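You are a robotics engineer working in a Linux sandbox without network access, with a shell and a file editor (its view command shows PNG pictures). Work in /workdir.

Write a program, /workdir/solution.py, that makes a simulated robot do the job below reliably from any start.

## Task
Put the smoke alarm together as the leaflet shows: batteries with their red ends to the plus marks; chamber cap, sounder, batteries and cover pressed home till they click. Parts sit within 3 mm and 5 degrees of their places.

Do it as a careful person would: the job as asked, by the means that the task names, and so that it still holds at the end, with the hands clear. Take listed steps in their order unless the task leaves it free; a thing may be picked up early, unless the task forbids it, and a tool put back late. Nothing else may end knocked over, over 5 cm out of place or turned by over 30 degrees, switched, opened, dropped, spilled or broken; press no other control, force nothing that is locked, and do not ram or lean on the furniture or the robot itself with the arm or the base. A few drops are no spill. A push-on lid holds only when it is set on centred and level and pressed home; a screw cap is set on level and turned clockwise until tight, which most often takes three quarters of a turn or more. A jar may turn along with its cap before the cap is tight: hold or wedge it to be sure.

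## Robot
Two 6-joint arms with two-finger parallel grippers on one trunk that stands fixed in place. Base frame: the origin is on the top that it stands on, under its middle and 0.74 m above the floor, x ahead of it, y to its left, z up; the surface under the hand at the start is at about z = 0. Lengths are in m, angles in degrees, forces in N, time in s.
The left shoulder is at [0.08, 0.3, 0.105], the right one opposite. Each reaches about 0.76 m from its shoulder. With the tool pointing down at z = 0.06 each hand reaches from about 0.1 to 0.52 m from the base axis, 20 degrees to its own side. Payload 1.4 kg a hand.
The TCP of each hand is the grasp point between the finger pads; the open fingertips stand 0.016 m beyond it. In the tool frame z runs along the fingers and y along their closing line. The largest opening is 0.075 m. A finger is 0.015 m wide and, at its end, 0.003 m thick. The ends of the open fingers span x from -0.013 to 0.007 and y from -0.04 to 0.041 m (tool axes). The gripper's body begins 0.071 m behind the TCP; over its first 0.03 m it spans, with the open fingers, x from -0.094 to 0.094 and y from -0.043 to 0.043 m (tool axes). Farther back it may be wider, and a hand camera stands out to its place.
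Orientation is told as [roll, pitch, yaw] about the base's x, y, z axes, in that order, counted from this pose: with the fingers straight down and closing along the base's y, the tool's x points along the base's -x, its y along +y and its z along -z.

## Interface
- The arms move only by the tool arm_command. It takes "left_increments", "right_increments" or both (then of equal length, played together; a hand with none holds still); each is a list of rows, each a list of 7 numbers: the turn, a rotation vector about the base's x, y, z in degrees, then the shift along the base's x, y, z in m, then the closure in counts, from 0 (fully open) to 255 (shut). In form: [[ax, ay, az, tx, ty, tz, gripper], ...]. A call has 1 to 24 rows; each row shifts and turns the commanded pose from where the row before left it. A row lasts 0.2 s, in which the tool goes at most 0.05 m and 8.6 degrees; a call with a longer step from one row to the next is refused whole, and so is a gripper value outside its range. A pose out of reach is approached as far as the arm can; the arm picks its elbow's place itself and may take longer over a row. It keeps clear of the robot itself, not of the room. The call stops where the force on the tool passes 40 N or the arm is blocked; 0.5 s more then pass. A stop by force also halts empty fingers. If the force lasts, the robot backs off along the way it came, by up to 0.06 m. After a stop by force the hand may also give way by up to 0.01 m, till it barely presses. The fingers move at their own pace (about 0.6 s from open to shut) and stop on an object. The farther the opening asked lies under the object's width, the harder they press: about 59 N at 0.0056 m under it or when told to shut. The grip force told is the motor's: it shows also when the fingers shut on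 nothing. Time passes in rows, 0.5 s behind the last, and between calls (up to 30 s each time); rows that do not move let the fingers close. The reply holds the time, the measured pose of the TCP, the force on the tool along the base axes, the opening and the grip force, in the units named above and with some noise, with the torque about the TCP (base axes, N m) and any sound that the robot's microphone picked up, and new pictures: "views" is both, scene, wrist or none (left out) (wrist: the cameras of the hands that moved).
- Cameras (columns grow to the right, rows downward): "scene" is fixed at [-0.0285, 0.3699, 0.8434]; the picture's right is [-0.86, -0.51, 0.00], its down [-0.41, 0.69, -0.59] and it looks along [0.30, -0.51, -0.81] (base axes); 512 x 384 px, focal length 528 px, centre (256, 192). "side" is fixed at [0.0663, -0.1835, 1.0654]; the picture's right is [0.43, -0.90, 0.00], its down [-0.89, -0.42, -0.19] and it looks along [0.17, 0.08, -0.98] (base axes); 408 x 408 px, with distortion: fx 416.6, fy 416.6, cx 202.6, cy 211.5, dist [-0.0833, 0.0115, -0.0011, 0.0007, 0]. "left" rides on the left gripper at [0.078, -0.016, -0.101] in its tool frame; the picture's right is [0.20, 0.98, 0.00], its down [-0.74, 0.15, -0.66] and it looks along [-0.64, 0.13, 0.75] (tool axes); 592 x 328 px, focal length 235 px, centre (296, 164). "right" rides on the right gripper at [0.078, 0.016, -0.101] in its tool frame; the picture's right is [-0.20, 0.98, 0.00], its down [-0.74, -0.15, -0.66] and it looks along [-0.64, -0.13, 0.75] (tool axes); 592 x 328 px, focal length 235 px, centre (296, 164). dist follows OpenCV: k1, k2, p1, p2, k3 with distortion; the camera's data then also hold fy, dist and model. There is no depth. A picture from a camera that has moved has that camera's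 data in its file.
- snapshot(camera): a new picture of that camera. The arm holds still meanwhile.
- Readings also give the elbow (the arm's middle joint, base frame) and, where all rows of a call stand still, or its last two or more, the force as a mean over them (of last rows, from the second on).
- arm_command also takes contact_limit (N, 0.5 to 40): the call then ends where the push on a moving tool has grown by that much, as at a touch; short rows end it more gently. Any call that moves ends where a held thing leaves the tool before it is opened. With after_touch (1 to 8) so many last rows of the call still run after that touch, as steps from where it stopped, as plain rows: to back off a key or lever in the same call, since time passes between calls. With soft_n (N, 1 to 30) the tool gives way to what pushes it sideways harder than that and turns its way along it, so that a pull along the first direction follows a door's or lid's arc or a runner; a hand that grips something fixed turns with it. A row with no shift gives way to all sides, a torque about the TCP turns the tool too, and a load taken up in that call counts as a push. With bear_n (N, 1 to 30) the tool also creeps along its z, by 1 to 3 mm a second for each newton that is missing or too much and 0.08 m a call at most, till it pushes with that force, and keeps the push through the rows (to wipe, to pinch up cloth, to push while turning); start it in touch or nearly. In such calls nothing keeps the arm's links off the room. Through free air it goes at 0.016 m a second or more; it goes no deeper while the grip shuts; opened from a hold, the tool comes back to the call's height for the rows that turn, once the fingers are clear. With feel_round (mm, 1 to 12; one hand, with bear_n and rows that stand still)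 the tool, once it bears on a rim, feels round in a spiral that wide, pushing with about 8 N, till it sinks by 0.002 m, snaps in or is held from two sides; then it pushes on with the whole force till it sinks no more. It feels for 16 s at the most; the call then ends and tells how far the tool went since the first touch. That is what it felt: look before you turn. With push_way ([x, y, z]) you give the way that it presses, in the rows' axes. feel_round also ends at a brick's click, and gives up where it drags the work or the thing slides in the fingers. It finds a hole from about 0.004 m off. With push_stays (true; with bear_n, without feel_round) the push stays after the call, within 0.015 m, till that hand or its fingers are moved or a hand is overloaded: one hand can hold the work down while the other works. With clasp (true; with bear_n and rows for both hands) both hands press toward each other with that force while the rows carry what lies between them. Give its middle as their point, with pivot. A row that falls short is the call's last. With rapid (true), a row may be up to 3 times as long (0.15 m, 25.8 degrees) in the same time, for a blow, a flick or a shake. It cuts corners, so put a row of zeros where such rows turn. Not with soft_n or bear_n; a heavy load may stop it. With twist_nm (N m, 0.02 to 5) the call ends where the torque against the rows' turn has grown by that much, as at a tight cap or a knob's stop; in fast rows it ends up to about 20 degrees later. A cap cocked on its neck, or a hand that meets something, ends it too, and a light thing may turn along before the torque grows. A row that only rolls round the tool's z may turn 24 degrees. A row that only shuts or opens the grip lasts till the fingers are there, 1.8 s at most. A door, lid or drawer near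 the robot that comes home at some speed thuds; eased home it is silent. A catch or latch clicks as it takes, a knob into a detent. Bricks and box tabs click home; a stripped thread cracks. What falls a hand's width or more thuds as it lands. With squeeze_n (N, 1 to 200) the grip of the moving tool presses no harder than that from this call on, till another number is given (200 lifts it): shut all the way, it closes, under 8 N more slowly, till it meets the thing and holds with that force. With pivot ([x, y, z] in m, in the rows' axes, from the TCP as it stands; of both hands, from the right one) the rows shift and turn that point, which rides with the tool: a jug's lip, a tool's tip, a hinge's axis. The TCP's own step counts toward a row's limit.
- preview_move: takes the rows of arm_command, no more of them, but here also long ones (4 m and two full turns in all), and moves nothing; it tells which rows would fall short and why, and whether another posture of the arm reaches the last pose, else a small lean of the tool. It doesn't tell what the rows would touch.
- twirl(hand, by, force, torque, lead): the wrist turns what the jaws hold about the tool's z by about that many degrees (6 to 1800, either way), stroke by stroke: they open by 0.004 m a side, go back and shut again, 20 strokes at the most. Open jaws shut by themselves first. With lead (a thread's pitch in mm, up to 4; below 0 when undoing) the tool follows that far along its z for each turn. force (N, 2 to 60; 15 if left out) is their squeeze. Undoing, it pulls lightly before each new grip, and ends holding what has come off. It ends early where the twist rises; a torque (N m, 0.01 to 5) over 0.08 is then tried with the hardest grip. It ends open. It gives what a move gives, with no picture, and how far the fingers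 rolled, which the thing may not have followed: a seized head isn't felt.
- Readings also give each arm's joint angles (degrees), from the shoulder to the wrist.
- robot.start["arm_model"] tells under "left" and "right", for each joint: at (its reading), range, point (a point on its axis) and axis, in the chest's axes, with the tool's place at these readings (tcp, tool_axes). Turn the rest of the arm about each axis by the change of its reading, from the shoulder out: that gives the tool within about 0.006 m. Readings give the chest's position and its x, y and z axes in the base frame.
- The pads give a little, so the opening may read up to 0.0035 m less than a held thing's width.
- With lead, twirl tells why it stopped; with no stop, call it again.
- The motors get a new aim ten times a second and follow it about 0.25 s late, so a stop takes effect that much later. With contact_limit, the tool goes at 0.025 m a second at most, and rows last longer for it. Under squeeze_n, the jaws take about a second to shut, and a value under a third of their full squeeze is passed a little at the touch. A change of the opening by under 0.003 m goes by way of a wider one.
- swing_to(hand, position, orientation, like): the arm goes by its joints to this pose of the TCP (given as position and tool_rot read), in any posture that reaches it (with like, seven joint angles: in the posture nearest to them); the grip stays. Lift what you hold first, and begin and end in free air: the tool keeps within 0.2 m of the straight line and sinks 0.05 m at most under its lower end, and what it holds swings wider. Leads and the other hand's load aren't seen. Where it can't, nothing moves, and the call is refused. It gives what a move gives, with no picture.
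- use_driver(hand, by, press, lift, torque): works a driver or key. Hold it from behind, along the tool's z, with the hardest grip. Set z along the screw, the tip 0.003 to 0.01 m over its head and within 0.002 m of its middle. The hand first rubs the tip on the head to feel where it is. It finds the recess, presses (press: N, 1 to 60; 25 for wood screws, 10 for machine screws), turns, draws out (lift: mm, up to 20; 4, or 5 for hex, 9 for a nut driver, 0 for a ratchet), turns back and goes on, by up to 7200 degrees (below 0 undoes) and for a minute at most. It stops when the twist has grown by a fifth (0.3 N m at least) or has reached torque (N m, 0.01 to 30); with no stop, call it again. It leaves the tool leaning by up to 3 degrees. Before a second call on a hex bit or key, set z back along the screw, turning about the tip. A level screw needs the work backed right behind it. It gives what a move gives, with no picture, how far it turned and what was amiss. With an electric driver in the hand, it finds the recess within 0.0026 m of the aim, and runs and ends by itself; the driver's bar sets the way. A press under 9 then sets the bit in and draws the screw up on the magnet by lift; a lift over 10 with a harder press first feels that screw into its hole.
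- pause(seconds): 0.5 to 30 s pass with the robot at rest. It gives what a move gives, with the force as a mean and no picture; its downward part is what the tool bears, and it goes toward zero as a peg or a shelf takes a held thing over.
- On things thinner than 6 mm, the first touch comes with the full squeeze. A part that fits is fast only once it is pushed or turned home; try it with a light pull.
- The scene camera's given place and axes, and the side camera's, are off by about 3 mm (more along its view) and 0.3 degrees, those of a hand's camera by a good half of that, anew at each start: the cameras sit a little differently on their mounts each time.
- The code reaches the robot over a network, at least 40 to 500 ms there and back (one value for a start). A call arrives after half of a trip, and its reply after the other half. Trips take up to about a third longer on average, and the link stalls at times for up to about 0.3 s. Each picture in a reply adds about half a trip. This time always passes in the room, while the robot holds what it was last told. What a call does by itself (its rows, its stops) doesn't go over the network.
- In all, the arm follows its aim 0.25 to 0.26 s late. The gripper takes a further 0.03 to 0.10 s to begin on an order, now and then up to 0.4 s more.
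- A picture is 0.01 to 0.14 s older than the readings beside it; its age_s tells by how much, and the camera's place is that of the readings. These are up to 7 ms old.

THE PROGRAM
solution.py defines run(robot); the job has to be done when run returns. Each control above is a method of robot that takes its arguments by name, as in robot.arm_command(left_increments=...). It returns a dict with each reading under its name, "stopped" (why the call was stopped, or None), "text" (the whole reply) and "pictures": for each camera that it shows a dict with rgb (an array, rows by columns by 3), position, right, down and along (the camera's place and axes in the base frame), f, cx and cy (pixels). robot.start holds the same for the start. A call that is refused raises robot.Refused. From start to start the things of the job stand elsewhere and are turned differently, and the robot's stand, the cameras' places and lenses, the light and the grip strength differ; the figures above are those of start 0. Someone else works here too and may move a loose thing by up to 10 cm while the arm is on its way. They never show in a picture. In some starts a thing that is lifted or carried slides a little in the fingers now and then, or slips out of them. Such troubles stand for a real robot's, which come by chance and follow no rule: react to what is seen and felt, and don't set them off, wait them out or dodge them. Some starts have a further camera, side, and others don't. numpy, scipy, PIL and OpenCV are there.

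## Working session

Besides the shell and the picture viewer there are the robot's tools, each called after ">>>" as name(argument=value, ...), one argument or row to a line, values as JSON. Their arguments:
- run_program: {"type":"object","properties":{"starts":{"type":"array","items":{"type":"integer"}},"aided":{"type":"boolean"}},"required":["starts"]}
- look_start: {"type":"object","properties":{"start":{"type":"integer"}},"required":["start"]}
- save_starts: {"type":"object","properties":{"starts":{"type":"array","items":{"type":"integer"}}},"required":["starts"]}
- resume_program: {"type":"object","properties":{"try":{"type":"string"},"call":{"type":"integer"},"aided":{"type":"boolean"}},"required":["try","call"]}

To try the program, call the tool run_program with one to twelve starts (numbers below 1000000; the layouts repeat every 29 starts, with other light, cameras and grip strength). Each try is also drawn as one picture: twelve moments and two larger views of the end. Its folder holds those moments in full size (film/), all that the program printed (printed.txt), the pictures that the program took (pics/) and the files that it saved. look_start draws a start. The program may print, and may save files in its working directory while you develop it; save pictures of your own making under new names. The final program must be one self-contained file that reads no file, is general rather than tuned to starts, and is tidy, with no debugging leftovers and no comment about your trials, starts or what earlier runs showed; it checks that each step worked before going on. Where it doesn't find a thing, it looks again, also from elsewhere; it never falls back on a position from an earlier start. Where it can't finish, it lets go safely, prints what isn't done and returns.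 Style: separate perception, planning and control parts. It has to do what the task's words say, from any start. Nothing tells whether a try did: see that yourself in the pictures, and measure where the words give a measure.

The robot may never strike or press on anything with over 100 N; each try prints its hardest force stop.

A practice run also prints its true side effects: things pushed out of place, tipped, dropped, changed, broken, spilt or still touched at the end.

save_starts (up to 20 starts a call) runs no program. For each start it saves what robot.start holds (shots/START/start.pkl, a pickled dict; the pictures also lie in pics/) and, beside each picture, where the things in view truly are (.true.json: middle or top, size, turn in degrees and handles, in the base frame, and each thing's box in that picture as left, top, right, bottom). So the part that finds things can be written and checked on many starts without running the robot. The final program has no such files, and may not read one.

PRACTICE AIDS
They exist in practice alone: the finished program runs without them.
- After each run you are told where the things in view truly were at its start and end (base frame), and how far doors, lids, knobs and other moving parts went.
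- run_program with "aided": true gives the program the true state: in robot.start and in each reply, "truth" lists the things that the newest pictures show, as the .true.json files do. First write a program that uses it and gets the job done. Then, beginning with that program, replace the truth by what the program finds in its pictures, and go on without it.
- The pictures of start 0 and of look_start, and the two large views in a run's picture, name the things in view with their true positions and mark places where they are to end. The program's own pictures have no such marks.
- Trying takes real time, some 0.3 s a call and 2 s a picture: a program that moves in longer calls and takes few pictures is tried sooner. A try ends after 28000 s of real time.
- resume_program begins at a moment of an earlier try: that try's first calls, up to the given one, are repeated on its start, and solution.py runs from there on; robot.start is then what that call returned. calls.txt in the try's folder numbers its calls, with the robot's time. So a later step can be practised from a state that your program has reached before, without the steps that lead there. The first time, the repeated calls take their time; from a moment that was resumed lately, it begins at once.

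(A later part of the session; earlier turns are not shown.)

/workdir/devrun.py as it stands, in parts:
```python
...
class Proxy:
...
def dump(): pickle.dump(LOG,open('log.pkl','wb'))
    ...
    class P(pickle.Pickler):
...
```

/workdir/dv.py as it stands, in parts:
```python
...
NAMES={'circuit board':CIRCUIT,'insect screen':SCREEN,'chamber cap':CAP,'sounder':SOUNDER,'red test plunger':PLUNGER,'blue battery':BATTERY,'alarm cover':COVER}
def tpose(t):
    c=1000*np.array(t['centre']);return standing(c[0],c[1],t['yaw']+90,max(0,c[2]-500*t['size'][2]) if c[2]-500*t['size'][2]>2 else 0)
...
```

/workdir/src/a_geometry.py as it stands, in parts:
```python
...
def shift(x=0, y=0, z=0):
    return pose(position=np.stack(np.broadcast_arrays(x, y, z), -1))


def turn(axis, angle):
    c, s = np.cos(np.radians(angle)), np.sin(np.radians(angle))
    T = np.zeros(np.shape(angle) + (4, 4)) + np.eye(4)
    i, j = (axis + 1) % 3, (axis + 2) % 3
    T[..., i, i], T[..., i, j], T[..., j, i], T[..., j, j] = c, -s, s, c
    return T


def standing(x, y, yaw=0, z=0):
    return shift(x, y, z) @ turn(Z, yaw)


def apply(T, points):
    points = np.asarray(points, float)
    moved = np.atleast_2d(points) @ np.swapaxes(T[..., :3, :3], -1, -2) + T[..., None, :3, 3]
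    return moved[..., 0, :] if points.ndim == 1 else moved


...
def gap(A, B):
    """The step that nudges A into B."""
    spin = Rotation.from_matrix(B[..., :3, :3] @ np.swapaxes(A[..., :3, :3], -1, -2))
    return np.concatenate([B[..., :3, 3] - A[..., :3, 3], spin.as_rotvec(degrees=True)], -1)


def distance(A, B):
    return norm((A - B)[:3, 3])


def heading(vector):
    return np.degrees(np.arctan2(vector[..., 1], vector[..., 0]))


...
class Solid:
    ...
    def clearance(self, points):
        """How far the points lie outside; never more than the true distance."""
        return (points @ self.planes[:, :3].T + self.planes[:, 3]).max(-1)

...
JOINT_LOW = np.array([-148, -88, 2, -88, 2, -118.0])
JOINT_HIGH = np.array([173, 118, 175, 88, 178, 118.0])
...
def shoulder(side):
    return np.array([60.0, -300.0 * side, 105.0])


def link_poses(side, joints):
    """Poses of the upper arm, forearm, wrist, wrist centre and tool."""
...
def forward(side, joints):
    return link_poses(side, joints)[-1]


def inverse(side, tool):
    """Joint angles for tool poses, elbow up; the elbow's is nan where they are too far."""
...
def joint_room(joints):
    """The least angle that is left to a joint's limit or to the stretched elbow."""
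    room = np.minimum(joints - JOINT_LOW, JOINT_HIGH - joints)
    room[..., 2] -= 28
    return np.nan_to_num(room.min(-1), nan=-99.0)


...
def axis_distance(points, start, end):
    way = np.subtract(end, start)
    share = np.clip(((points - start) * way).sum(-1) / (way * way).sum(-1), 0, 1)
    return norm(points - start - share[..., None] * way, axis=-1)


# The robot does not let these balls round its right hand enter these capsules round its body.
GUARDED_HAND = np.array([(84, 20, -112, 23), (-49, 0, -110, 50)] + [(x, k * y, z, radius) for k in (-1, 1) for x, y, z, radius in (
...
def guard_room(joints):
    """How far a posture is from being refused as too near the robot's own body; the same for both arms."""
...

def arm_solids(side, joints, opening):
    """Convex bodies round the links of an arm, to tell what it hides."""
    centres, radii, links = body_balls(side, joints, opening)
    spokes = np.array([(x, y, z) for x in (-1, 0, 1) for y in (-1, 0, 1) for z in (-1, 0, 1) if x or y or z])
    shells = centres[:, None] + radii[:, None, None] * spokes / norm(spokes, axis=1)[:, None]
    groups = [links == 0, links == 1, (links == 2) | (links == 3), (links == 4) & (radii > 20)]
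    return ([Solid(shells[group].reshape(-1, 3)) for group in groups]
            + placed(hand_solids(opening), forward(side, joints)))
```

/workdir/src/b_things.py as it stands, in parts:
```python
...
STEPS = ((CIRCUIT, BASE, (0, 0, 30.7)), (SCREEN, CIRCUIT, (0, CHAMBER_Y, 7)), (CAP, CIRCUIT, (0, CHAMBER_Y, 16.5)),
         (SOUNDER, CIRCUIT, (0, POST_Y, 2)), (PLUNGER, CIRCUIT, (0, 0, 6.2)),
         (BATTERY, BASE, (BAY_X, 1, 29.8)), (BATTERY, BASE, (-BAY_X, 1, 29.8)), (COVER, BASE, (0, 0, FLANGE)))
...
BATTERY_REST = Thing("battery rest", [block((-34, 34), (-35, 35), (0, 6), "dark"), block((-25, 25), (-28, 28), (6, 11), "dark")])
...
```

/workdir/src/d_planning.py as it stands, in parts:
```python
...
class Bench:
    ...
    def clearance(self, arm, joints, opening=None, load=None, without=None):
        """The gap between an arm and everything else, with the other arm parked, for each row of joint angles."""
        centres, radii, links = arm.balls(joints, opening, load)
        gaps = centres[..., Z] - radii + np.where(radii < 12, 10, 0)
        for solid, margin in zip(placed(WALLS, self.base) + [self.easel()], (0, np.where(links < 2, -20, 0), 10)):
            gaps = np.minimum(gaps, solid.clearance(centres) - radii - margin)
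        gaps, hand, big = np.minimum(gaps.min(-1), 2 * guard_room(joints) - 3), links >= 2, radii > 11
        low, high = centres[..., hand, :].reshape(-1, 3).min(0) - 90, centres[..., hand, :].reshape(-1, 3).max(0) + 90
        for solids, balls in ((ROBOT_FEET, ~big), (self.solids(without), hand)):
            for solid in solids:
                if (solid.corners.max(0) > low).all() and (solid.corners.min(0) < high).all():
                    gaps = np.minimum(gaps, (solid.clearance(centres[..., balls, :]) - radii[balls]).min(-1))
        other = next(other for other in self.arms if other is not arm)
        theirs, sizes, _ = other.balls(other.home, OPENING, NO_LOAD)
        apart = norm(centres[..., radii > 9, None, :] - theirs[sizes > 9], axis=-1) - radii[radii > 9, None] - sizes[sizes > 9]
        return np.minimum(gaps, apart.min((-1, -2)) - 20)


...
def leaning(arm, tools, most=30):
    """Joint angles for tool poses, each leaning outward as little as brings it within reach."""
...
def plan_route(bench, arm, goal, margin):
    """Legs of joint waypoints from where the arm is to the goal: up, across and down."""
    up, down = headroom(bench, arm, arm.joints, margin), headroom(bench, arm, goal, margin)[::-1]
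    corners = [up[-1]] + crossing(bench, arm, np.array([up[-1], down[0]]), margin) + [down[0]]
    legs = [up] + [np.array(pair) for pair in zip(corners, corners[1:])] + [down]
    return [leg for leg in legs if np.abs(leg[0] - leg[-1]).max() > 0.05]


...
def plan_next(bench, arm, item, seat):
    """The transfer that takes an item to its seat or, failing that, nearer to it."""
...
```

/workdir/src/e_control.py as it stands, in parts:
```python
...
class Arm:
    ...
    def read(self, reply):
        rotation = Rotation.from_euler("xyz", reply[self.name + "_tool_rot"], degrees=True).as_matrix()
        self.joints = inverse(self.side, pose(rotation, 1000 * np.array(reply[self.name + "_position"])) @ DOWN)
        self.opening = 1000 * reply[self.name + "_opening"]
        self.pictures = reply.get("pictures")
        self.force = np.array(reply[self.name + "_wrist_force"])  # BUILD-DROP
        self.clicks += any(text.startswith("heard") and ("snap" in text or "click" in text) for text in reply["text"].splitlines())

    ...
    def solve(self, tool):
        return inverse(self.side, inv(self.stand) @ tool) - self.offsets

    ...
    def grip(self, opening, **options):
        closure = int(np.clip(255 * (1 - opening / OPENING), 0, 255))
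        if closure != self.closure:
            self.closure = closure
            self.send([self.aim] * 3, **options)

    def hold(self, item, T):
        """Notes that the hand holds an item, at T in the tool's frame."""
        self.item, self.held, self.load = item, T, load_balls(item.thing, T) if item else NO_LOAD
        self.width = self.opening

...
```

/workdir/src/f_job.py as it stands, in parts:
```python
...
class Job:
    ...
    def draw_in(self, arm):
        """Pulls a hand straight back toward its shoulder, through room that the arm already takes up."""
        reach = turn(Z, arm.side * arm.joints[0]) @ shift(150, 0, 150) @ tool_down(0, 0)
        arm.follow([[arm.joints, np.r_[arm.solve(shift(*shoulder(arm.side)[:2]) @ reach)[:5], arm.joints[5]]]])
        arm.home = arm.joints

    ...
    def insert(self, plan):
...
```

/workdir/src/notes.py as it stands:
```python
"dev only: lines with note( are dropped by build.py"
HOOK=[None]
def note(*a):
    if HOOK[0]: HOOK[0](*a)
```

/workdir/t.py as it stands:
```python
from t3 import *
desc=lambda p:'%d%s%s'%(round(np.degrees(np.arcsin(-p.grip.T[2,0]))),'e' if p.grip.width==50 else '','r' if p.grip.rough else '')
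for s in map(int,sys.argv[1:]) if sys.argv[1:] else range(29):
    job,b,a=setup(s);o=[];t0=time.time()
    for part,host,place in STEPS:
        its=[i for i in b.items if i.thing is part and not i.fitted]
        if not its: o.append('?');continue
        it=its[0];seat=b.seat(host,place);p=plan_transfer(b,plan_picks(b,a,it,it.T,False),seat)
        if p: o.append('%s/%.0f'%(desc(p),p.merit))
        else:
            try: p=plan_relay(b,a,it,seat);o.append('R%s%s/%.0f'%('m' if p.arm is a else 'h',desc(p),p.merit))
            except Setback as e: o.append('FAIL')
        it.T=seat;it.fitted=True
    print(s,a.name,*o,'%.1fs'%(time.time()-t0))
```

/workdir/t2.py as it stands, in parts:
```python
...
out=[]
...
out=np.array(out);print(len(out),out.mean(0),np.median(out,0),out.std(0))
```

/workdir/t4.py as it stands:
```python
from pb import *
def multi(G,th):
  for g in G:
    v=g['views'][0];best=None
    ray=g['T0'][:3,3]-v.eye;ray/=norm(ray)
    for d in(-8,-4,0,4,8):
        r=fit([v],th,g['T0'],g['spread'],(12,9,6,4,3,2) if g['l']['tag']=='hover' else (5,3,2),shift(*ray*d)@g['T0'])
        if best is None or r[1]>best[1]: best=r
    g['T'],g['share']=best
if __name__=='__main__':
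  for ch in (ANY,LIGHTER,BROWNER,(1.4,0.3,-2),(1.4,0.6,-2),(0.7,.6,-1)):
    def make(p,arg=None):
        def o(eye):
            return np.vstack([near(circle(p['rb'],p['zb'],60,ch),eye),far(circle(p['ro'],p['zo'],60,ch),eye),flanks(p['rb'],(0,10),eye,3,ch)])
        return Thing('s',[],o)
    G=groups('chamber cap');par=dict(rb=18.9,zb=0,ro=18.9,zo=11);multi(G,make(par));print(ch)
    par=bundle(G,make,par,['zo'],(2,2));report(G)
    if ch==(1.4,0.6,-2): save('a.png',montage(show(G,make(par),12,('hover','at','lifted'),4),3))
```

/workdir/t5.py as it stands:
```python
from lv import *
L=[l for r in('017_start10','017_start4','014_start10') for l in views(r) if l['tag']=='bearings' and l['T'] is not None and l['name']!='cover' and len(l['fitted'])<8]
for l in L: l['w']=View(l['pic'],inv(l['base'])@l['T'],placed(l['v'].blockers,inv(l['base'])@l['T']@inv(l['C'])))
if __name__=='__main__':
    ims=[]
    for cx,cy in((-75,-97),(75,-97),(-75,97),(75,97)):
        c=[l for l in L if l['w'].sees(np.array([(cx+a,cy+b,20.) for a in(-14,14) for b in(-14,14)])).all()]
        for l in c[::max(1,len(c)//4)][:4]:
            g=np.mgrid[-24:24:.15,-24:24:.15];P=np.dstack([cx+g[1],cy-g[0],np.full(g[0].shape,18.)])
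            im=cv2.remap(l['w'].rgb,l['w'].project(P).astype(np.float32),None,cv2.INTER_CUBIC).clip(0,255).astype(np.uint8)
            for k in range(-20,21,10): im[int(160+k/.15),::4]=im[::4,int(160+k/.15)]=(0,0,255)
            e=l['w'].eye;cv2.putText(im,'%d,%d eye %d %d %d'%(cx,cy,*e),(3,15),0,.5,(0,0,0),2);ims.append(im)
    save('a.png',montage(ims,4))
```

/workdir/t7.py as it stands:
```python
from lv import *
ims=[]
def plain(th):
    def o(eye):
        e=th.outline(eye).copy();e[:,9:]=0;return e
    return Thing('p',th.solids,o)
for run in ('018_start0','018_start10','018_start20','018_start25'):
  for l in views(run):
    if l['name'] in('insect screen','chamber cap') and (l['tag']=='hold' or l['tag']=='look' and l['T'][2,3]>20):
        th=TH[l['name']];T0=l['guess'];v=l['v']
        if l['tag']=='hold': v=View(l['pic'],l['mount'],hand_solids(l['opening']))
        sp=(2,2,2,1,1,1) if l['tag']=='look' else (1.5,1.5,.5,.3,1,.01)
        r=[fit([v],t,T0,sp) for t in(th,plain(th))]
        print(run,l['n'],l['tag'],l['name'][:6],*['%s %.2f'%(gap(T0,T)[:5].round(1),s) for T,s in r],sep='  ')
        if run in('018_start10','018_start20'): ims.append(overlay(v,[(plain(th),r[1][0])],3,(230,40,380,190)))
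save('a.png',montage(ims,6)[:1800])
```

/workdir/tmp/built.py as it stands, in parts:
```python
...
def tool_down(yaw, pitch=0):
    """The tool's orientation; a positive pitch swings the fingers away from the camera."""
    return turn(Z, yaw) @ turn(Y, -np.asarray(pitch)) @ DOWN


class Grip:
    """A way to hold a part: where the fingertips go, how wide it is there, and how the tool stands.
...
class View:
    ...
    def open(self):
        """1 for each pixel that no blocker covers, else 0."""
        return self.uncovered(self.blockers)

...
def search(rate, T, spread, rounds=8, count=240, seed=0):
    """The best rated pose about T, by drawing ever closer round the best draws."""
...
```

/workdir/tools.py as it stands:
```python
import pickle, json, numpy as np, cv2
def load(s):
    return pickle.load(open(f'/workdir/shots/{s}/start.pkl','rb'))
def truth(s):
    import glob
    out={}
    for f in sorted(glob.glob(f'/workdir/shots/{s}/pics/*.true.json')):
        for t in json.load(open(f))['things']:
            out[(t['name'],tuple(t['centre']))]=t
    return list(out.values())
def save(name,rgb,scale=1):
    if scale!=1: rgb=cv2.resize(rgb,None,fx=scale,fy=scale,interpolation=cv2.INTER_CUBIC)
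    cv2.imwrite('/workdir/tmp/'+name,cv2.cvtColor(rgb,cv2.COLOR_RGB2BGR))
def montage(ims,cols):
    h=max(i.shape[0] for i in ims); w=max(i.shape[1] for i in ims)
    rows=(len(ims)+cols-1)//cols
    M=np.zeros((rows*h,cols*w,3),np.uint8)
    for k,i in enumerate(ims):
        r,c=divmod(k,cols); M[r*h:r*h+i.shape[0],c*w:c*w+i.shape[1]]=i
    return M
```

```bash
cd /workdir; rm -f t.py t2.py t3.py t4.py t5.py t6.py t7.py; cat > t8.py <<'EOF'
"planner dry run over layouts: python3 t8.py s1 s2 ..."
from dv import *
from f_job import *
B=pickle.load(open('tmp/boards.pkl','rb'))
ALL=dict(NAMES);ALL['battery rest']=BATTERY_REST
class Rb: pass
def setup(s):
    r=Rb();r.start=load(s);job=Job(r);b=job.bench;b.base=B[s][0];b.leaflet=B[s][1]
    for t in truth(s):
        if t['name']=='leaflet': b.leaflet=standing(1000*t['centre'][0],1000*t['centre'][1],t['yaw']+90)
        if t['name'] in ALL:
            it=next((i for i in b.items if i.thing is ALL[t['name']] and i.T is None),None)
            if it: it.T=tpose(t)
    for a in b.arms: a.home=a.joints=a.solve(shift(*shoulder(a.side)[:2])@turn(Z,-15*a.side)@shift(150,0,130)@DOWN)
    return job,b,min(b.arms,key=lambda a:norm(shoulder(a.side)-b.base[:3,3]))
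def go(b,a,q):
    plan_route(b,a,q,14);a.joints=q
def dry(s):
    job,b,m=setup(s);out=[];t0=time.time()
    for part,host,place in STEPS:
        seat=b.seat(host,place)
        its=[i for i in b.items if i.thing is part and not i.fitted and i.T is not None]
        if not its: out.append('no '+part.name);continue
        it=min(its,key=lambda i:distance(i.T,seat))
        try:
            for k in range(4):
                p=plan_next(b,m,it,seat);a=p.arm
                out.append('%s%s:%.0f'%(part.name.split()[-1][:3],'' if p.final else '>RELAY-'+a.name,p.merit))
                a.opening=p.opening;go(b,a,leaning(a,shift(z=CRUISE+4-p.grip.tips[Z])@p.start@p.grip.T))
                a.joints=leaning(a,shift(z=18)@p.start@p.grip.T);a.opening=p.grip.width;it.T=None;a.hold(it,inv(p.grip.T))
                if p.final:
                    hv=leaning(a,shift(z=np.arange(part.lead_in+12,95,4))@p.goal@p.grip.T);go(b,a,hv[np.argmax(b.clearance(a,hv)>7)])
                else: go(b,a,leaning(a,shift(z=14)@p.goal@p.grip.T))
                a.hold(None,None);it.T=p.goal;a.joints=leaning(a,shift(z=part.height+12-p.grip.tips[Z])@p.goal@p.grip.T)
                if a is not m: go(b,a,a.home)
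                if p.final: break
        except Setback as e: out.append('!!! %s %s'%(e,it.T[:3,3] if it.T is not None else ''));a.hold(None,None)
        it.T=seat;it.fitted=True
    print(s,m.name,'%.0fs'%(time.time()-t0),*out,flush=True)
if __name__=='__main__':
    for s in sys.argv[1:]: dry(int(s))
EOF
export OMP_NUM_THREADS=1 OPENBLAS_NUM_THREADS=1; python3 t8.py $(seq 0 2 28) > tmp/o0 2>&1 & python3 t8.py $(seq 1 2 28) > tmp/o1 2>&1; wait; cat tmp/o0 tmp/o1 | sort -n
```

```text
0 right 5s boa:21 scr:17 cap:18 sou:18 plu:18 bat:11 bat:16 cov:12
1 right 7s boa:20 scr:16 cap:17 sou:17 plu>RELAY-left:22 plu:21 bat:17 bat>RELAY-right:21 bat:15 cov:21
2 right 8s boa:19 scr:17 cap>RELAY-left:22 cap:18 sou:19 plu>RELAY-left:22 plu:22 bat:10 bat:16 cov:22
3 right 6s boa:20 scr:12 cap:14 sou:18 plu:17 bat:17 bat:9 cov:16
4 right 6s boa:16 scr:18 cap:17 sou:14 plu:20 bat:17 bat:12 cov:21
5 left 5s boa:21 scr:18 cap:18 sou:18 plu:21 bat:16 bat>RELAY-right:11 bat:16 cov:15
6 left 4s boa:21 scr:18 !!! the chamber cap is out of reach [159. 258.   0.] sou:18 plu:21 bat:10 bat:19 cov>RELAY-right:22 cov:21
7 left 11s boa:20 scr:18 cap:10 sou:18 plu:21 bat>RELAY-left:21 bat:18 bat:11 cov>RELAY-right:22 cov:21
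8 right 15s boa>RELAY-left:21 boa:21 scr:12 cap:17 sou:19 plu>RELAY-left:22 plu:22 bat:15 bat:13 cov:22
9 right 11s boa:18 scr>RELAY-left:22 scr:18 cap:13 sou:19 plu>RELAY-left:22 plu:21 bat:16 bat>RELAY-right:25 bat:14 cov:21
10 left 4s boa:21 scr:18 cap:18 sou:15 plu:21 !!! the battery is out of reach [176. 334.   0.] bat:18 cov:16
11 right 5s boa:16 scr:18 cap:18 sou>RELAY-left:22 sou:19 plu:21 bat:17 bat:17 cov:20
12 right 4s boa:21 !!! the insect screen is out of reach [  46. -175.    0.] cap:18 sou:18 plu:22 bat:17 bat:17 cov:22
13 right 5s boa:14 scr:17 cap>RELAY-left:15 cap:18 sou:19 plu:21 bat:11 bat:13 cov:22
14 right 4s boa:21 scr:15 cap:18 sou:19 plu:21 bat:14 !!! the battery is out of reach [ 144. -269.    0.] cov:21
15 right 14s boa>RELAY-left:21 boa:21 scr:18 cap:18 sou>RELAY-left:22 sou:19 plu:13 bat:17 bat>RELAY-right:23 bat:16 cov:22
16 right 12s boa>RELAY-left:13 boa:21 scr:18 cap:18 sou>RELAY-left:22 sou:19 plu:21 !!! the battery is out of reach [ 193. -328.    0.] bat:17 cov:21
17 right 5s boa:12 scr:17 cap>RELAY-left:22 cap:18 sou:19 plu:20 bat:17 !!! the battery is out of reach [ 133. -308.    0.] cov:17
18 right 13s boa>RELAY-left:21 boa:21 scr:18 cap:13 sou:17 plu:12 bat:17 !!! the battery is out of reach [ 135. -229.    0.] cov:22
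19 right 13s boa>RELAY-left:16 boa:21 scr:15 cap:15 sou:19 plu:21 bat>RELAY-right:18 bat:16 bat:17 cov:22
20 left 4s boa:22 scr:18 cap:15 sou:18 plu:21 bat:18 bat:16 cov:18
21 right 16s boa>RELAY-left:15 boa:20 scr>RELAY-left:22 scr:18 cap>RELAY-left:22 cap:18 sou:18 plu:21 bat:13 bat>RELAY-right:25 bat:16 cov:21
22 right 5s boa:20 scr:18 cap:18 sou>RELAY-left:22 sou:19 plu:21 bat:16 bat:15 cov:22
23 right 4s boa:11 scr:11 cap:18 sou:19 plu:21 bat:16 bat:18 cov:21
24 right 9s boa:19 scr:15 cap>RELAY-left:22 cap:18 sou:15 plu:15 bat>RELAY-right:22 bat:16 bat>RELAY-right:24 bat:16 cov:22
25 right 4s boa:15 scr:15 cap:17 sou:19 plu:21 bat:18 bat:18 cov:21
26 left 10s boa:21 scr:18 cap:18 sou:18 plu:20 bat>RELAY-left:20 bat:18 bat>RELAY-right:22 bat:19 cov:16
27 right 5s boa:21 scr:13 cap:17 sou:19 plu:20 bat:17 !!! the battery is out of reach [ 161. -226.    0.] cov:22
28 right 6s boa:21 !!! the insect screen is out of reach [ 138. -236.    0.] cap:17 sou>RELAY-left:22 sou:19 plu:21 bat:17 !!! the battery is out of reach [ 145. -387.    0.] cov:22
```

```bash
cd /workdir; cat > solution.py <<'EOF'
import sys; sys.path.insert(0,'/workdir')
from devrun import *
def run(robot):
    job=Job(robot)
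    for a in job.bench.arms: job.draw_in(a)
    rng=np.random.default_rng(0);out=[]
    a=job.bench.arms[1]
    for opening,N in ((75,130),(25,330),(55,130)):
        a.grip(opening);n=0
        while n<N:
            b=rng.choice((-45,0,45,80));z=rng.choice((18,18,18,40,75));yaw=rng.uniform(0,360);pitch=rng.uniform(-45,45)
            Ts=shift(60,-300,z)@turn(Z,b)@shift(np.arange(192,57,-8))@tool_down(yaw,pitch);q=inverse(1,Ts)
            ok=np.cumprod(joint_room(q)>1)>0
            if ok.sum()<9: continue
            n+=1;q=q[ok]
            Q=np.vstack([np.linspace(a.aim,q[0],8),q[1:]]);P=forward(a.side,Q);S=gap(P[:-1],P[1:])
            try: r=robot.preview_move(**{a.name+'_increments':[[*map(float,s[3:]),*map(float,s[:3]/1000),a.closure] for s in S]})['text']
            except robot.Refused as e: r='REF '+str(e)
            out.append((a.side,Q,r,opening,b,z,yaw,pitch))
    pickle.dump(out,open('probe.pkl','wb'))
EOF
```

```text
(no output)
```

>>> run_program(
  starts=[12],
  aided=true,
)

```text
start 12: the program ran to its end; ended at 102 s after 594 calls; force stops 0; side effects: none; picture: runs/022_start12/film.png
truly, at the start (base frame, m): circuit board middle [0.189, 0.034, 0.013], turned -156.0 degrees; insect screen middle [0.046, -0.175, 0.005], turned -90.0 degrees; red test plunger middle [0.101, -0.063, 0.022], turned 109.0 degrees; chamber cap middle [0.329, 0.036, 0.006], turned -162.0 degrees; sounder middle [0.082, 0.09, 0.008], turned 163.0 degrees; blue battery middle [0.242, -0.445, 0.007], turned 151.0 degrees; blue battery middle [0.304, -0.337, 0.007], turned -52.0 degrees; alarm cover middle [0.296, -0.591, 0.027], turned 160.0 degrees; leaflet middle [0.519, -0.107, 0.133], turned -88.0 degrees; battery rest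 middle [0.165, -0.375, 0.006], turned -90.0 degrees
truly, at the end (base frame, m): circuit board middle [0.189, 0.034, 0.013], turned -156.0 degrees; insect screen middle [0.046, -0.175, 0.005], turned -90.0 degrees; red test plunger middle [0.101, -0.063, 0.022], turned 109.0 degrees; chamber cap middle [0.329, 0.036, 0.006], turned -162.0 degrees; sounder middle [0.082, 0.09, 0.008], turned 163.0 degrees; blue battery middle [0.242, -0.445, 0.007], turned 151.0 degrees; blue battery middle [0.304, -0.337, 0.007], turned -52.0 degrees; alarm cover middle [0.296, -0.591, 0.027], turned 160.0 degrees; battery rest middle [0.165, -0.375, 0.006], turned -90.0 degrees; leaflet middle [0.519, -0.107, 0.133], turned -88.0 degrees
```

```bash
cd /workdir; cat > p5.py <<'EOF'
from dv import *
import re
D=pickle.load(open('runs/022_start12/probe.pkl','rb'))
R=[]
for side,Q,r,o,b,z,yaw,pitch in D:
    if r.startswith('every'): k=len(Q);why=0
    else:
        m=re.search(r"\(row (\d+): (.*?);",r)
        if not m: print(r);continue
        k=int(m[1]);why=1 if 'body' in m[2] else 2
    T=forward(1,Q[k-1]);R.append((norm(T[:2,3]-(60,-300)),why,o,b,z,yaw,pitch,k,*Q[k-1],guard_room(Q[k-1])))
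R=np.array(R);np.set_printoptions(precision=0)
for o in (75,55,25):
    m=(R[:,2]==o)&(R[:,4]==18)&(R[:,7]>7);print(o,m.sum());print(R[m][np.argsort(R[m,0])][:14])
EOF
python3 p5.py
```

```text
75 48
[[ 64.   0.  75.   0.  18. 324. -37.  24. -25.   9. 141.  67.  83.   9. -62.]
 [ 72.   1.  75.  45.  18. 330. -32.  23.  26.   5. 141.  66.  84.   9. -55.]
 [ 72.   1.  75.   0.  18. 316. -40.  23. -30.  12. 140.  67.  81.  11. -62.]
 [ 80.   0.  75.  45.  18. 296. -29.  22.   6.  -2. 146.  63.  78.  22. -69.]
 [ 80.   1.  75.   0.  18. 303. -39.  22. -37.  11. 141.  66.  77.  16. -65.]
 [ 80.   1.  75.  45.  18. 291. -43.  22.  -1.  13. 142.  66.  74.  18. -67.]
 [ 80.   1.  75.  45.  18. 339. -35.  22.  32.  10. 137.  67.  85.   6. -43.]
 [ 80.   1.  75.   0.  18. 301. -44.  22. -39.  16. 139.  67.  76.  15. -64.]
 [ 80.   0.  75.   0.  18. 320. -21.  22. -22.  -7. 145.  63.  84.  16. -60.]
 [ 88.   1.  75.  80.  18. 328. -41.  21.  60.  18. 134.  69.  82.   9. -44.]
 [ 88.   0.  75.   0.  18. 305. -22.  21. -30.  -8. 145.  62.  81.  24. -63.]
 [ 88.   1.  75.   0.  18. 340. -30.  21. -12.   7. 137.  66.  86.   7. -38.]
 [ 88.   0.  75.  45.  18. 310. -21.  21.  19.  -8. 145.  62.  82.  22. -61.]
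 [104.   1.  75.   0.  18. 276. -43.  19. -50.  12. 143.  63.  68.  25. -57.]]
55 40
[[ 72.   1.  55.  45.  18. 335. -39.  23.  28.  13. 138.  68.  85.   7. -50.]
 [ 72.   1.  55.  45.  18. 293. -43.  23.  -1.  13. 143.  66.  76.  16. -71.]
 [ 72.   0.  55.  45.  18. 313. -28.  23.  15.  -2. 145.  64.  82.  16. -67.]
 [ 72.   1.  55.  45.  18. 298. -44.  23.   2.  14. 141.  67.  77.  14. -69.]
 [ 80.   0.  55.  45.  18. 321. -19.  22.  24. -10. 146.  62.  84.  17. -60.]
 [ 88.   0.  55.   0.  18. 301. -24.  21. -33.  -6. 145.  62.  80.  24. -64.]
 [ 88.   1.  55.   0.  18. 337. -27.  21. -13.   4. 139.  65.  86.   9. -41.]
 [ 88.   1.  55.   0.  18. 344. -31.  21.  -9.   8. 136.  66.  87.   6. -34.]
 [ 96.   0.  55. -45.  18.  74. -31.  20.  -3.  -0. 145.  62. 106. -28. -60.]
 [ 96.   1.  55.   0.  18.  78. -40.  20.  48.   9. 143.  64. 109. -24. -58.]
 [ 96.   0.  55. -45.  18.  73. -28.  20.  -4.  -3. 146.  62. 105. -29. -60.]
 [104.   1.  55.  80.  18. 338. -26.  19.  68.   5. 136.  64.  85.  10. -29.]
 [104.   1.  55. -45.  18. 346. -23.  19. -52.   2. 137.  63.  87.   6. -23.]
 [104.   1.  55. -45.  18.  61. -20.  19. -16.  -8. 145.  61. 100. -30. -54.]]
25 138
[[ 64.   0.  25.  45.  18. 308. -40.  24.   9.  10. 142.  66.  80.  12. -70.]
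 [ 64.   0.  25.   0.  18. 313. -29.  24. -31.  -2. 146.  64.  82.  14. -70.]
 [ 64.   0.  25.  45.  18. 308. -37.  24.   9.   7. 143.  66.  80.  13. -70.]
 [ 72.   1.  25.  45.  18. 334. -41.  23.  28.  16. 137.  69.  84.   6. -49.]
 [ 72.   0.  25.   0.  18. 300. -32.  23. -39.   1. 145.  64.  79.  18. -71.]
 [ 72.   0.  25.  45.  18. 300. -31.  23.   6.  -1. 146.  64.  79.  19. -72.]
 [ 72.   1.  25.  45.  18. 330. -31.  23.  26.   4. 141.  65.  84.  10. -56.]
 [ 80.   0.  25.   0.  18. 310. -24.  22. -29.  -5. 145.  63.  82.  19. -65.]
 [ 80.   1.  25.  45.  18. 328. -24.  22.  26.  -3. 143.  63.  85.  13. -54.]
 [ 80.   0.  25.  45.  18. 281. -40.  22.  -7.   7. 146.  64.  73.  21. -71.]
 [ 80.   1.  25.  45.  18. 357. -44.  22.  43.  21. 132.  71.  89.   1. -27.]
 [ 80.   1.  25.  45.  18. 343. -38.  22.  34.  14. 136.  68.  86.   5. -39.]
 [ 80.   0.  25.  45.  18. 276. -42.  22. -11.   9. 146.  64.  72.  21. -76.]
 [ 80.   0.  25.   0.  18. 319. -19.  22. -23. -10. 146.  62.  84.  18. -61.]]
```

```bash
cd /workdir; cat > p3.py <<'EOF'
from dv import *
import sys,re,collections
rows=[]
for f in ('021','022'):
    for d in pickle.load(open(f'runs/{f}_start12/probe.pkl','rb')):
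        side,Q,r=d[:3];o=d[3] if len(d)>3 else 75
        if r.startswith('every'): rows+=[(*q,o,1) for q in Q[[-1,-4]]];continue
        m=re.search(r"\(row (\d+): (.*?);",r);k=int(m[1])
        rows+=[(*q,o,1) for q in Q[[k-1,max(0,k-4)]]]
        if 'body' in m[2]: rows.append((*Q[k],o,-1))
rows=np.array(rows);np.save('tmp/body.npy',rows);Q,O,Y_=rows[:,:6],rows[:,6],rows[:,7]
up,fo,wr,ce,to=link_poses(1,Q);j1=shift(60,-300,105)@turn(Z,Q[:,0])
def seg(P,a,b):
    d=b-a;t=np.clip(((P-a)*d).sum(-1)/(d*d).sum(-1),0,1);return norm(P-a-t[...,None]*d,axis=-1)
NP=4
def gaps(p):
    H=p[:4*K].reshape(K,4);H=np.vstack([H,H[:NP]*(1,-1,1,1)]);o=p[4*K:];r=H[:,3]
    s=np.zeros(len(H));s[:3]=1;s[K:K+3]=-1
    L=H[None,:,:3]+(o[15]*(O[:,None]-75)/2*s)[...,None]*np.array([0,1,0])
    P=np.einsum('nij,nkj->nki',to[:,:3,:3],L)+to[:,None,:3,3]
    P=np.concatenate([P,apply(wr,o[11:14][None])],1);r=np.r_[r,o[14]]
    g=[seg(P,np.array([o[0],0,-50]),np.array([o[0],0,o[1]]))-o[2],seg(P,np.array([o[3],0,60]),np.array([o[4],0,600]))-o[5],
       seg(P,np.array([60,-300,-50]),np.array([60,-300,o[6]]))-o[7],
       seg(P,apply(up,np.array([o[8],0,o[10]]))[:,None],apply(up,np.array([o[9],0,264]))[:,None])-o[16],
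       seg(P,apply(j1,np.array([o[17],-o[18],o[19]]))[:,None],apply(j1,np.array([o[17],o[21],o[19]]))[:,None])-o[20],
       seg(P,np.array([60,-300-o[22],o[23]]),np.array([60,-300+o[22],o[23]]))-o[24]]
    return np.array(g)-r
def res(p,p0):
    g=gaps(p);m=-1.5*np.log(np.exp(-g/1.5).sum((0,2)))
    return np.r_[np.sqrt(np.logaddexp(0,-Y_*m/2)),(p-p0)/25]
rng=np.random.default_rng(int(sys.argv[1]))
print(len(rows),(Y_<0).sum())
for trial in range(2):
    H=[(5,42,8,8),(-30,40,-20,20),(-7,50,-62,24),(-65,36,-74,40),(84,20,-112,23),(-44,0,-166,40),(-48,0,-110,48)]
    p0=np.r_[np.ravel(H),-5,40,52,27,-215,16,40,44,0,-20,10.,78,30,-69,24,1,40,20,20,0,35,20,70,0,20]
    K=len(H);d=rng.normal(0,6,len(p0));d[4*K+15]=0;s=least_squares(res,p0+d,args=(p0,),max_nfev=40);p=s.x
    g=gaps(p);m=g.min((0,2));print(s.cost,'\n',p[:4*K].reshape(K,4).round(),p[4*K:].round(1))
    print('blocked',np.percentile(m[Y_<0],[5,50,90,95,99,100]),'free',np.percentile(m[Y_>0],[0,.5,1,3,5]))
    print(collections.Counter(tuple(map(int,np.unravel_index(g[:,i].argmin(),g[:,i].shape))) for i in np.flatnonzero(Y_<0)).most_common(),flush=True)
EOF
export OMP_NUM_THREADS=1 OPENBLAS_NUM_THREADS=1; python3 p3.py 0 > tmp/o0 & python3 p3.py 1 > tmp/o1; wait; cat tmp/o0 tmp/o1
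```

```text
3149 829
335.56888968726827 
 [[ -36.   45.  -51.   28.]
 [  -0.   39.   -4.   20.]
 [   2.   52.  -50.   19.]
 [ -91.   52.  -61.   14.]
 [  90.   22. -102.   19.]
 [ -44.    0. -166.   40.]
 [ -57.    8.  -85.   50.]] [  -6.1   39.7   44.1   14.1 -232.5   16.7   40.    25.4   -6.4  -55.7    4.5   82.3   20.4  -73.2   21.1    1.    43.1    8.7   15.5   -4.5   31.3   25.6   73.5   45.3   30.4]
blocked [-16.2   -3.27   1.09   2.39   6.22  11.02] free [-14.35  -6.87  -3.64  -1.14  -0.04]
[((3, 4), 175), ((5, 8), 98), ((5, 1), 61), ((3, 9), 58), ((3, 2), 41), ((1, 3), 36), ((0, 1), 31), ((1, 6), 27), ((1, 4), 26), ((1, 11), 25), ((3, 8), 24), ((1, 0), 24), ((0, 3), 21), ((1, 10), 17), ((3, 0), 15), ((1, 1), 14), ((3, 1), 14), ((3, 7), 12), ((5, 9), 11), ((5, 2), 10), ((0, 8), 9), ((0, 6), 9), ((5, 7), 9), ((0, 0), 8), ((3, 3), 8), ((5, 0), 7), ((1, 2), 7), ((0, 2), 5), ((0, 4), 4), ((1, 8), 4), ((4, 4), 4), ((3, 10), 4), ((0, 10), 4), ((3, 6), 2), ((1, 7), 1), ((0, 11), 1), ((5, 10), 1), ((1, 5), 1), ((5, 3), 1)]
323.43575448139893 
 [[  -0.   39.   -3.   18.]
 [ -33.   30.  -54.   41.]
 [   1.   51.  -49.   19.]
 [ -91.   53.  -61.   13.]
 [  88.   21. -110.   19.]
 [ -44.    0. -166.   40.]
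 [ -56.    9.  -90.   51.]] [  -5.    39.8   44.8   13.3 -222.4   18.    40.    26.1   -3.   -56.6   27.6   81.2   18.9  -70.2   20.4    1.    42.1   18.4   -2.2   -1.1   38.9    2.2   73.5   44.4   31.5]
blocked [-16.38  -3.13   0.92   2.27   5.98  12.32] free [-14.38  -6.79  -3.25  -0.8    0.13]
[((3, 4), 170), ((5, 7), 97), ((5, 0), 60), ((4, 9), 55), ((4, 2), 39), ((0, 0), 31), ((1, 3), 30), ((1, 6), 28), ((1, 4), 27), ((4, 7), 25), ((1, 11), 25), ((1, 1), 25), ((0, 3), 21), ((1, 10), 16), ((4, 1), 15), ((4, 0), 14), ((5, 9), 13), ((1, 0), 12), ((5, 8), 12), ((0, 1), 11), ((4, 8), 11), ((0, 6), 10), ((5, 2), 10), ((4, 4), 9), ((0, 7), 9), ((1, 2), 9), ((5, 1), 8), ((4, 3), 6), ((0, 2), 5), ((1, 7), 4), ((0, 10), 4), ((0, 4), 3), ((1, 8), 2), ((3, 2), 2), ((4, 10), 2), ((4, 6), 2), ((3, 3), 2), ((0, 11), 1), ((5, 10), 1), ((3, 10), 1), ((1, 5), 1), ((5, 3), 1)]
3149 829
323.314553722148 
 [[  -0.   39.   -3.   18.]
 [ -33.   29.  -55.   42.]
 [   1.   52.  -49.   18.]
 [ -91.   53.  -61.   12.]
 [  87.   21. -111.   20.]
 [ -44.    0. -166.   40.]
 [ -56.    9.  -90.   51.]] [  -5.    39.7   44.9   13.4 -224.    18.3   40.    26.4   -1.3  -52.9   28.2   81.7   19.3  -71.3   19.6    1.    41.1   18.7   -2.1   -1.2   38.7    2.1   73.5   44.4   31.6]
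blocked [-16.25  -3.13   0.99   2.28   5.98  12.33] free [-14.38  -6.78  -3.3   -0.81   0.16]
[((3, 4), 174), ((5, 7), 97), ((5, 0), 60), ((4, 9), 55), ((4, 2), 39), ((1, 3), 31), ((0, 0), 31), ((1, 4), 28), ((1, 6), 28), ((4, 7), 25), ((1, 11), 25), ((1, 1), 24), ((0, 3), 21), ((1, 10), 16), ((4, 1), 15), ((4, 0), 14), ((5, 9), 13), ((1, 0), 12), ((4, 8), 12), ((5, 8), 12), ((0, 1), 11), ((0, 6), 10), ((5, 2), 10), ((0, 7), 9), ((1, 2), 9), ((5, 1), 8), ((4, 3), 6), ((0, 2), 5), ((4, 4), 5), ((1, 7), 4), ((0, 10), 4), ((1, 8), 2), ((3, 2), 2), ((0, 4), 2), ((4, 10), 2), ((4, 6), 2), ((3, 3), 2), ((0, 11), 1), ((5, 10), 1), ((1, 5), 1), ((5, 3), 1)]
323.49174241891166 
 [[  -0.   39.   -3.   18.]
 [ -33.   30.  -54.   41.]
 [   1.   51.  -49.   19.]
 [ -91.   53.  -61.   13.]
 [  88.   21. -110.   19.]
 [ -44.    0. -166.   40.]
 [ -56.   10.  -91.   51.]] [  -5.1   39.7   44.9   13.3 -222.    18.    40.    26.4   -3.1  -56.7   27.6   81.3   18.7  -70.8   20.3    1.    42.2   18.8   -2.1   -1.1   38.6    2.1   73.5   44.4   31.5]
blocked [-16.33  -3.13   0.91   2.27   5.98  12.22] free [-14.38  -6.79  -3.27  -0.8    0.13]
[((3, 4), 170), ((5, 7), 97), ((5, 0), 60), ((4, 9), 55), ((4, 2), 39), ((0, 0), 32), ((1, 3), 31), ((1, 6), 28), ((1, 4), 27), ((4, 7), 25), ((1, 11), 25), ((1, 1), 24), ((0, 3), 21), ((1, 10), 16), ((4, 0), 14), ((4, 1), 14), ((5, 9), 13), ((1, 0), 12), ((5, 8), 12), ((0, 1), 11), ((4, 8), 11), ((0, 6), 10), ((5, 2), 10), ((4, 4), 9), ((0, 7), 9), ((5, 1), 9), ((1, 2), 8), ((4, 3), 6), ((0, 2), 5), ((1, 7), 4), ((0, 10), 4), ((0, 4), 3), ((1, 8), 2), ((3, 2), 2), ((4, 10), 2), ((4, 6), 2), ((3, 3), 2), ((0, 11), 1), ((5, 10), 1), ((3, 10), 1), ((1, 5), 1), ((5, 3), 1)]
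```

```bash
cd /workdir; python3 - <<'EOF'
p='src/a_geometry.py';s=open(p).read()
a=s.index("# The robot does not let these balls");b=s.index("def arm_solids(side")
s=s[:a]+'''def guard_room(joints, opening):
    """How far a posture is from being refused as too near the robot's own body; the same for both arms.

    The robot keeps balls round its hand out of capsules round its mast, foot and upper arm.
    """
    upper, _, wrist, _, tool = link_poses(1, joints)
    pairs = ((0, opening / 2 + 1.5, -3, 18), (-33, opening / 2 - 7.5, -54, 41), (1, opening / 2 + 14, -49, 19), (-91, 53, -61, 13))
    balls = np.vstack([pairs, np.multiply(pairs, (1, -1, 1, 1)), (88, 21, -110, 19), (-56, 9, -90, 51)])
    centres = np.concatenate([apply(tool, balls[:, :3]), apply(wrist, [(81, 19, -71)])], -2)
    capsules = (((-5, 0, 0), (-5, 0, 40), 45), ((13, 0, 60), (-222, 0, 600), 18), ((60, -374, 44), (60, -226, 44), 32),
                (apply(upper, [(0, 0, 0)]), apply(upper, [(0, 0, 1)]), 39),
                (apply(upper, [(-3, 0, 28)]), apply(upper, [(-56, 0, 264)]), 42))
    gaps = np.min([axis_distance(centres, start, end) - radius for start, end, radius in capsules], 0)
    return (gaps - np.r_[balls[:, 3], 20]).min(-1)


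'''+s[b:]
open(p,'w').write(s)
p='src/d_planning.py';s=open(p).read()
s=s.replace('''        centres, radii, links = arm.balls(joints, opening, load)
        gaps = centres''','''        opening = arm.opening if opening is None else opening
        centres, radii, links = arm.balls(joints, opening, load)
        gaps = centres''').replace("2 * guard_room(joints) - 3","2 * guard_room(joints, opening) - 3")
open(p,'w').write(s)
EOF
cat > p4.py <<'EOF'
from dv import *
R=np.load('tmp/body.npy');g=np.array([guard_room(r[:6],r[6]) for r in R])
print(np.percentile(g[R[:,7]<0],[50,90,95,99]),np.percentile(g[R[:,7]>0],[1,3,5]))
EOF
python3 p4.py
export OMP_NUM_THREADS=1 OPENBLAS_NUM_THREADS=1; python3 t8.py 6 10 12 14 16 7 > tmp/o0 2>&1 & python3 t8.py 17 18 27 28 23 > tmp/o1 2>&1; wait; cat tmp/o0 tmp/o1 | sort -n
```

```text
[-3.83  0.79  1.93  5.68] [-4.17 -1.76 -0.63]
6 left 6s boa:21 scr:18 cap:12 sou:18 plu:21 bat:10 bat:19 cov>RELAY-right:22 cov:21
7 left 11s boa:20 scr:18 cap:10 sou:18 plu:21 bat>RELAY-left:21 bat:18 bat:11 cov>RELAY-right:22 cov:21
10 left 6s boa:21 scr:18 cap:18 sou:15 plu:21 bat>RELAY-left:17 bat:18 bat:18 cov:16
12 right 5s boa:21 scr:9 cap:18 sou:18 plu:22 bat:17 bat:17 cov:22
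14 right 5s boa:21 scr:15 cap:18 sou:19 plu:21 bat:14 !!! the battery is out of reach [ 144. -269.    0.] cov:21
16 right 15s boa>RELAY-left:13 boa:21 scr:18 cap:18 sou>RELAY-left:22 sou:19 plu:21 bat>RELAY-right:17 bat:16 bat:17 cov:21
17 right 6s boa:12 scr:17 cap>RELAY-left:22 cap:18 sou:19 plu:20 bat:17 !!! the battery is out of reach [ 133. -308.    0.] cov:17
18 right 14s boa>RELAY-left:21 boa:21 scr:18 cap:13 sou:18 plu:12 bat:17 bat>RELAY-right:18 bat:17 cov:22
23 right 4s boa:13 scr:11 cap:18 sou:19 plu:21 bat:16 bat:18 cov:21
27 right 7s boa:21 scr:13 cap:17 sou:19 plu:20 bat:17 bat>RELAY-right:13 bat:17 cov:22
28 right 7s boa:21 scr:7 cap:17 sou>RELAY-left:22 sou:19 plu:21 bat:17 bat:10 cov:22
```

```bash
cd /workdir; cat > t9.py <<'EOF'
from t8 import *
for s,xy in ((14,(144,-269)),(17,(133,-308))):
    job,b,a=setup(s);it=min([i for i in b.items if i.thing is BATTERY],key=lambda i:norm(i.T[:2,3]-xy))
    print(s,it.T[:3,3],'yaw',heading(it.T[:3,0]),'rest',b.items[-1].T[:2,3])
    for i in b.items[:5]: i.T=None
    R=[]
    for tips,w,yaws in (((0,0,2.5),14.5,(-90,90)),((0,-13,2.5),14.5,(-90,90)),((0,13,2.5),14.5,(-90,90)),((0,-1,3),50,(0,180))):
      for yaw in yaws:
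       for dy in (-30,-15,0,15,30):
        for p in range(-40,41,5):
            g=Grip(tips,w,yaw+dy,p,True);T=it.T@g.T;op=min(75,w+10)
            J=np.array([a.solve(T),leaning(a,shift(z=15)@T,6),leaning(a,shift(z=CRUISE)@T)]);room=joint_room(J)
            if room.min()>0:
                c=b.clearance(a,J,op,NO_LOAD,it);R.append((c.min(),tips[1],yaw,dy,p,*room,*c,*guard_room(J,op),*J[0]))
    R=np.array(R);np.set_printoptions(precision=0);print(R[np.argsort(-R[:,0])][:22])
EOF
python3 t9.py
```

```text
14 [ 144. -269.    0.] yaw 69.0 rest [ 265. -425.]
[[ 12. -13. -90.   0. -10.   2.   5.  13.  12.  27.  44.  17.  20.  23.  -1. -14. 145.  59.  87.  20.]
 [ 12.   0. -90.   0. -10.   0.   0.  11.  12.  14.  20.  16.   9.  12.   1. -17. 147.  60.  86.  22.]
 [ 12. -13. -90. -15. -10.   1.   0.  11.  12.  23.  29.  23.  13.  16.  -7. -16. 146.  59.  85.  29.]
 [ 12. -13. -90. -30. -15.   0.   0.  11.  12.  19.  22.  21.  11.  13. -16. -14. 147.  60.  82.  34.]
 [ 12. -13. -90. -15. -15.   3.   5.  13.  12.  25.  37.  28.  22.  20.  -9. -10. 144.  60.  83.  26.]
 [ 12. -13. -90. -30. -20.   2.   4.  12.  12.  27.  29.  25.  19.  16. -19.  -8. 145.  60.  80.  30.]
 [ 12. -13. -90. -15. -20.   5.   7.  12.  12.  16.  43.  33.  27.  24. -11.  -4. 142.  61.  82.  23.]
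 [ 11. -13. -90. -30. -25.   4.   6.  11.  11.  26.  35.  30.  23.  19. -21.  -2. 143.  61.  78.  27.]
 [ 11.   0. -90. -15. -20.   2.   5.  11.  11.  16.  21.  22.  16.  12. -11.  -8. 145.  61.  82.  24.]
 [ 11.   0. -90. -30. -25.   1.   1.  10.  11.  13.  11.  19.   8.   7. -21.  -5. 146.  61.  78.  27.]
 [ 10.   0. -90.   0. -15.   2.   5.  12.  10.  25.  30.  17.  18.  16.  -1. -11. 145.  60.  85.  20.]
 [ 10. -13. -90.   0. -15.   5.   7.  13.  10.  25.  45.  18.  22.  27.  -2.  -8. 142.  60.  85.  18.]
 [ 10.   0. -90. -15. -15.   0.   0.  11.  10.  10.  14.  18.   6.   8.  -8. -14. 147.  60.  83.  27.]
 [ 10.   0. -90. -15. -25.   4.   6.  10.  10.  15.  29.  27.  21.  16. -12.  -1. 143.  62.  80.  22.]
 [ 10. -13. -90. -15. -25.   7.   9.  10.  10.  19.  43.  35.  32.  26. -13.   1. 140.  62.  80.  21.]
 [  9.  13. -90. -15. -30.   4.   6.   9.   9.  13.  12.  22.  14.   8. -13.   2. 143.  63.  79.  20.]
 [  9.   0. -90. -30. -30.   3.   5.  10.   9.  24.  16.  24.  16.  10. -23.   1. 144.  62.  76.  25.]
 [  9. -13. -90. -30. -30.   6.   8.  10.   9.  24.  41.  34.  28.  22. -23.   4. 141.  62.  76.  25.]
 [  7.  13. -90.   0. -20.   2.   4.  10.   7.  16.  13.  16.  12.   8.  -1.  -8. 145.  62.  83.  19.]
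 [  6.   0. -90. -15. -30.   7.   8.   9.   6.  15.  32.  31.  26.  18. -14.   5. 140.  63.  79.  20.]
 [  5.  13. -90.  15. -25.   6.   8.   9.   5.   9.  23.   7.  10.  13.   7.   1. 141.  63.  85.  12.]
 [  5.  13. -90. -15. -25.   2.   1.  10.  10.   7.   5.  17.   5.   4. -12.  -4. 145.  62.  80.  22.]]
17 [ 133. -308.    0.] yaw -176.00000000000003 rest [ 265. -375.]
[[ 11.  13.  90.  30. -25.   5.   7.   9.  11.  22.  14.  10.  13.   8. -40.  -1. 142.  63.  84.  14.]
 [ 11.  13.  90.  30. -30.   7.   9.   8.  11.  22.  17.  12.  15.  10. -41.   5. 140.  64.  83.  13.]
 [ 11.  13.  90.  15. -30.   5.   6.   9.  11.  19.  11.  11.  16.   7. -51.   3. 142.  63.  80.  17.]
 [ 10.  13.  90.  30. -20.   2.   5.  10.  12.  20.  10.   8.  12.   7. -39.  -7. 145.  62.  84.  16.]
 [  8.  13.  90.  15. -25.   2.   4.   9.  11.  18.   8.  10.  11.   5. -50.  -3. 145.  62.  81.  19.]
 [  7.   0.  90.  30. -30.   5.   7.   8.  11.  17.   7.  15.  16.   5. -39.   3. 142.  64.  81.  15.]
 [  6.  13.  90.  15. -35.   7.   8.   8.   6.  20.  13.  12.  16.   8. -52.   9. 140.  64.  79.  15.]
 [  6.   0.  90.  30. -35.   7.   9.   8.   6.  18.  10.  17.  19.   6. -40.   9. 140.  65.  81.  14.]
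 [  6.  13.  90.  30. -35.   9.  11.   7.   6.  21.  20.  16.  18.  11. -42.  11. 138.  66.  82.  11.]
 [  4.   0.  90.  15. -35.   4.   6.   8.   6.  15.   4.  11.  13.   4. -50.   7. 143.  64.  78.  17.]
 [  4. -13.  90.  30. -35.   5.   7.   8.   6.  15.   4.  19.  15.   4. -37.   7. 142.  64.  79.  16.]
 [  4.   0.  90.  30. -25.   3.   5.   9.  11.  17.   4.  14.  11.   3. -37.  -3. 144.  63.  82.  17.]
 [  4.  13.  90.  30. -15.   0.   0.  10.  12.   4.   7.   8.   3.   5. -38. -14. 147.  61.  85.  18.]
 [  1. -13.  90.  30. -30.   3.   5.   8.  11.  15.   1.  18.  10.   2. -36.   1. 144.  63.  80.  18.]
 [  1.  13.  90.  15. -40.   9.  10.   7.   1.  11.  16.  13.  16.  10. -53.  15. 138.  66.  79.  14.]
 [  1.   0.  90.  15. -40.   6.   8.   7.   1.  11.   7.  12.  15.   5. -51.  13. 141.  65.  77.  15.]
 [ -0.  -1. 180. -30. -35.  11.  12.   7.  -0.  11.  22.   5.   7.  13. -19.  12. 136.  66.  86.   6.]
 [ -1.  13.  90.  15. -20.   0.   0.  10.  12.  -1.   0.   9.   1.   2. -48. -10. 147.  62.  82.  22.]
 [ -1.   0.  90.  30. -20.   1.   1.  10.  12.  -1.   0.  13.   1.   2. -36.  -9. 146.  62.  83.  19.]
 [ -2.  13.  90.   0. -35.   4.   5.   8.  -2.   4.   2.   1.   4.   3. -63.   6. 143.  63.  77.  19.]
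 [ -3.  13.  90.   0. -40.   6.   7.   8.  -3.   5.   9.   0.   4.   6. -64.  12. 141.  64.  76.  17.]
 [ -3.   0.  90.  15. -30.   2.   2.   9.  11.   4.  -3.  10.   3.   0. -49.   0. 145.  63.  79.  19.]]
```

```bash
cd /workdir; python3 - <<'EOF'
p='src/a_geometry.py';s=open(p).read()
s=s.replace('''    room = np.minimum(joints - JOINT_LOW, JOINT_HIGH - joints)
    room[..., 2] -= 28
''','''    room = np.minimum(joints - JOINT_LOW - (0, 0, 28, 0, 0, 0), JOINT_HIGH - joints)
''')
open(p,'w').write(s)
EOF
cat > solution.py <<'EOF'
import sys; sys.path.insert(0,'/workdir')
from devrun import *
def run(robot):
    job=Job(robot)
    for a in job.bench.arms: job.draw_in(a)
    rng=np.random.default_rng(1);out=[]
    a=job.bench.arms[1]
    for opening,N in ((25,260),(55,160)):
        a.grip(opening);n=0
        while n<N:
            b=rng.choice((-45,0,45,80));z=rng.choice((18,18,18,40,75));yaw=rng.uniform(0,360);pitch=rng.uniform(-32,32)
            Ts=shift(60,-300,z)@turn(Z,b)@shift(np.arange(192,57,-8))@tool_down(yaw,pitch);q=inverse(1,Ts)
            ok=np.cumprod(joint_room(q)>1)>0
            if ok.sum()<9 or (guard_room(q[ok],opening)>-6)[q[ok,2]>146].sum()<1: continue
            n+=1;q=q[ok]
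            Q=np.vstack([np.linspace(a.aim,q[0],8),q[1:]]);P=forward(a.side,Q);S=gap(P[:-1],P[1:])
            try: r=robot.preview_move(**{a.name+'_increments':[[*map(float,s[3:]),*map(float,s[:3]/1000),a.closure] for s in S]})['text']
            except robot.Refused as e: r='REF '+str(e)
            out.append((a.side,Q,r,opening,b,z,yaw,pitch))
    pickle.dump(out,open('probe.pkl','wb'))
EOF
```

```text
(no output)
```

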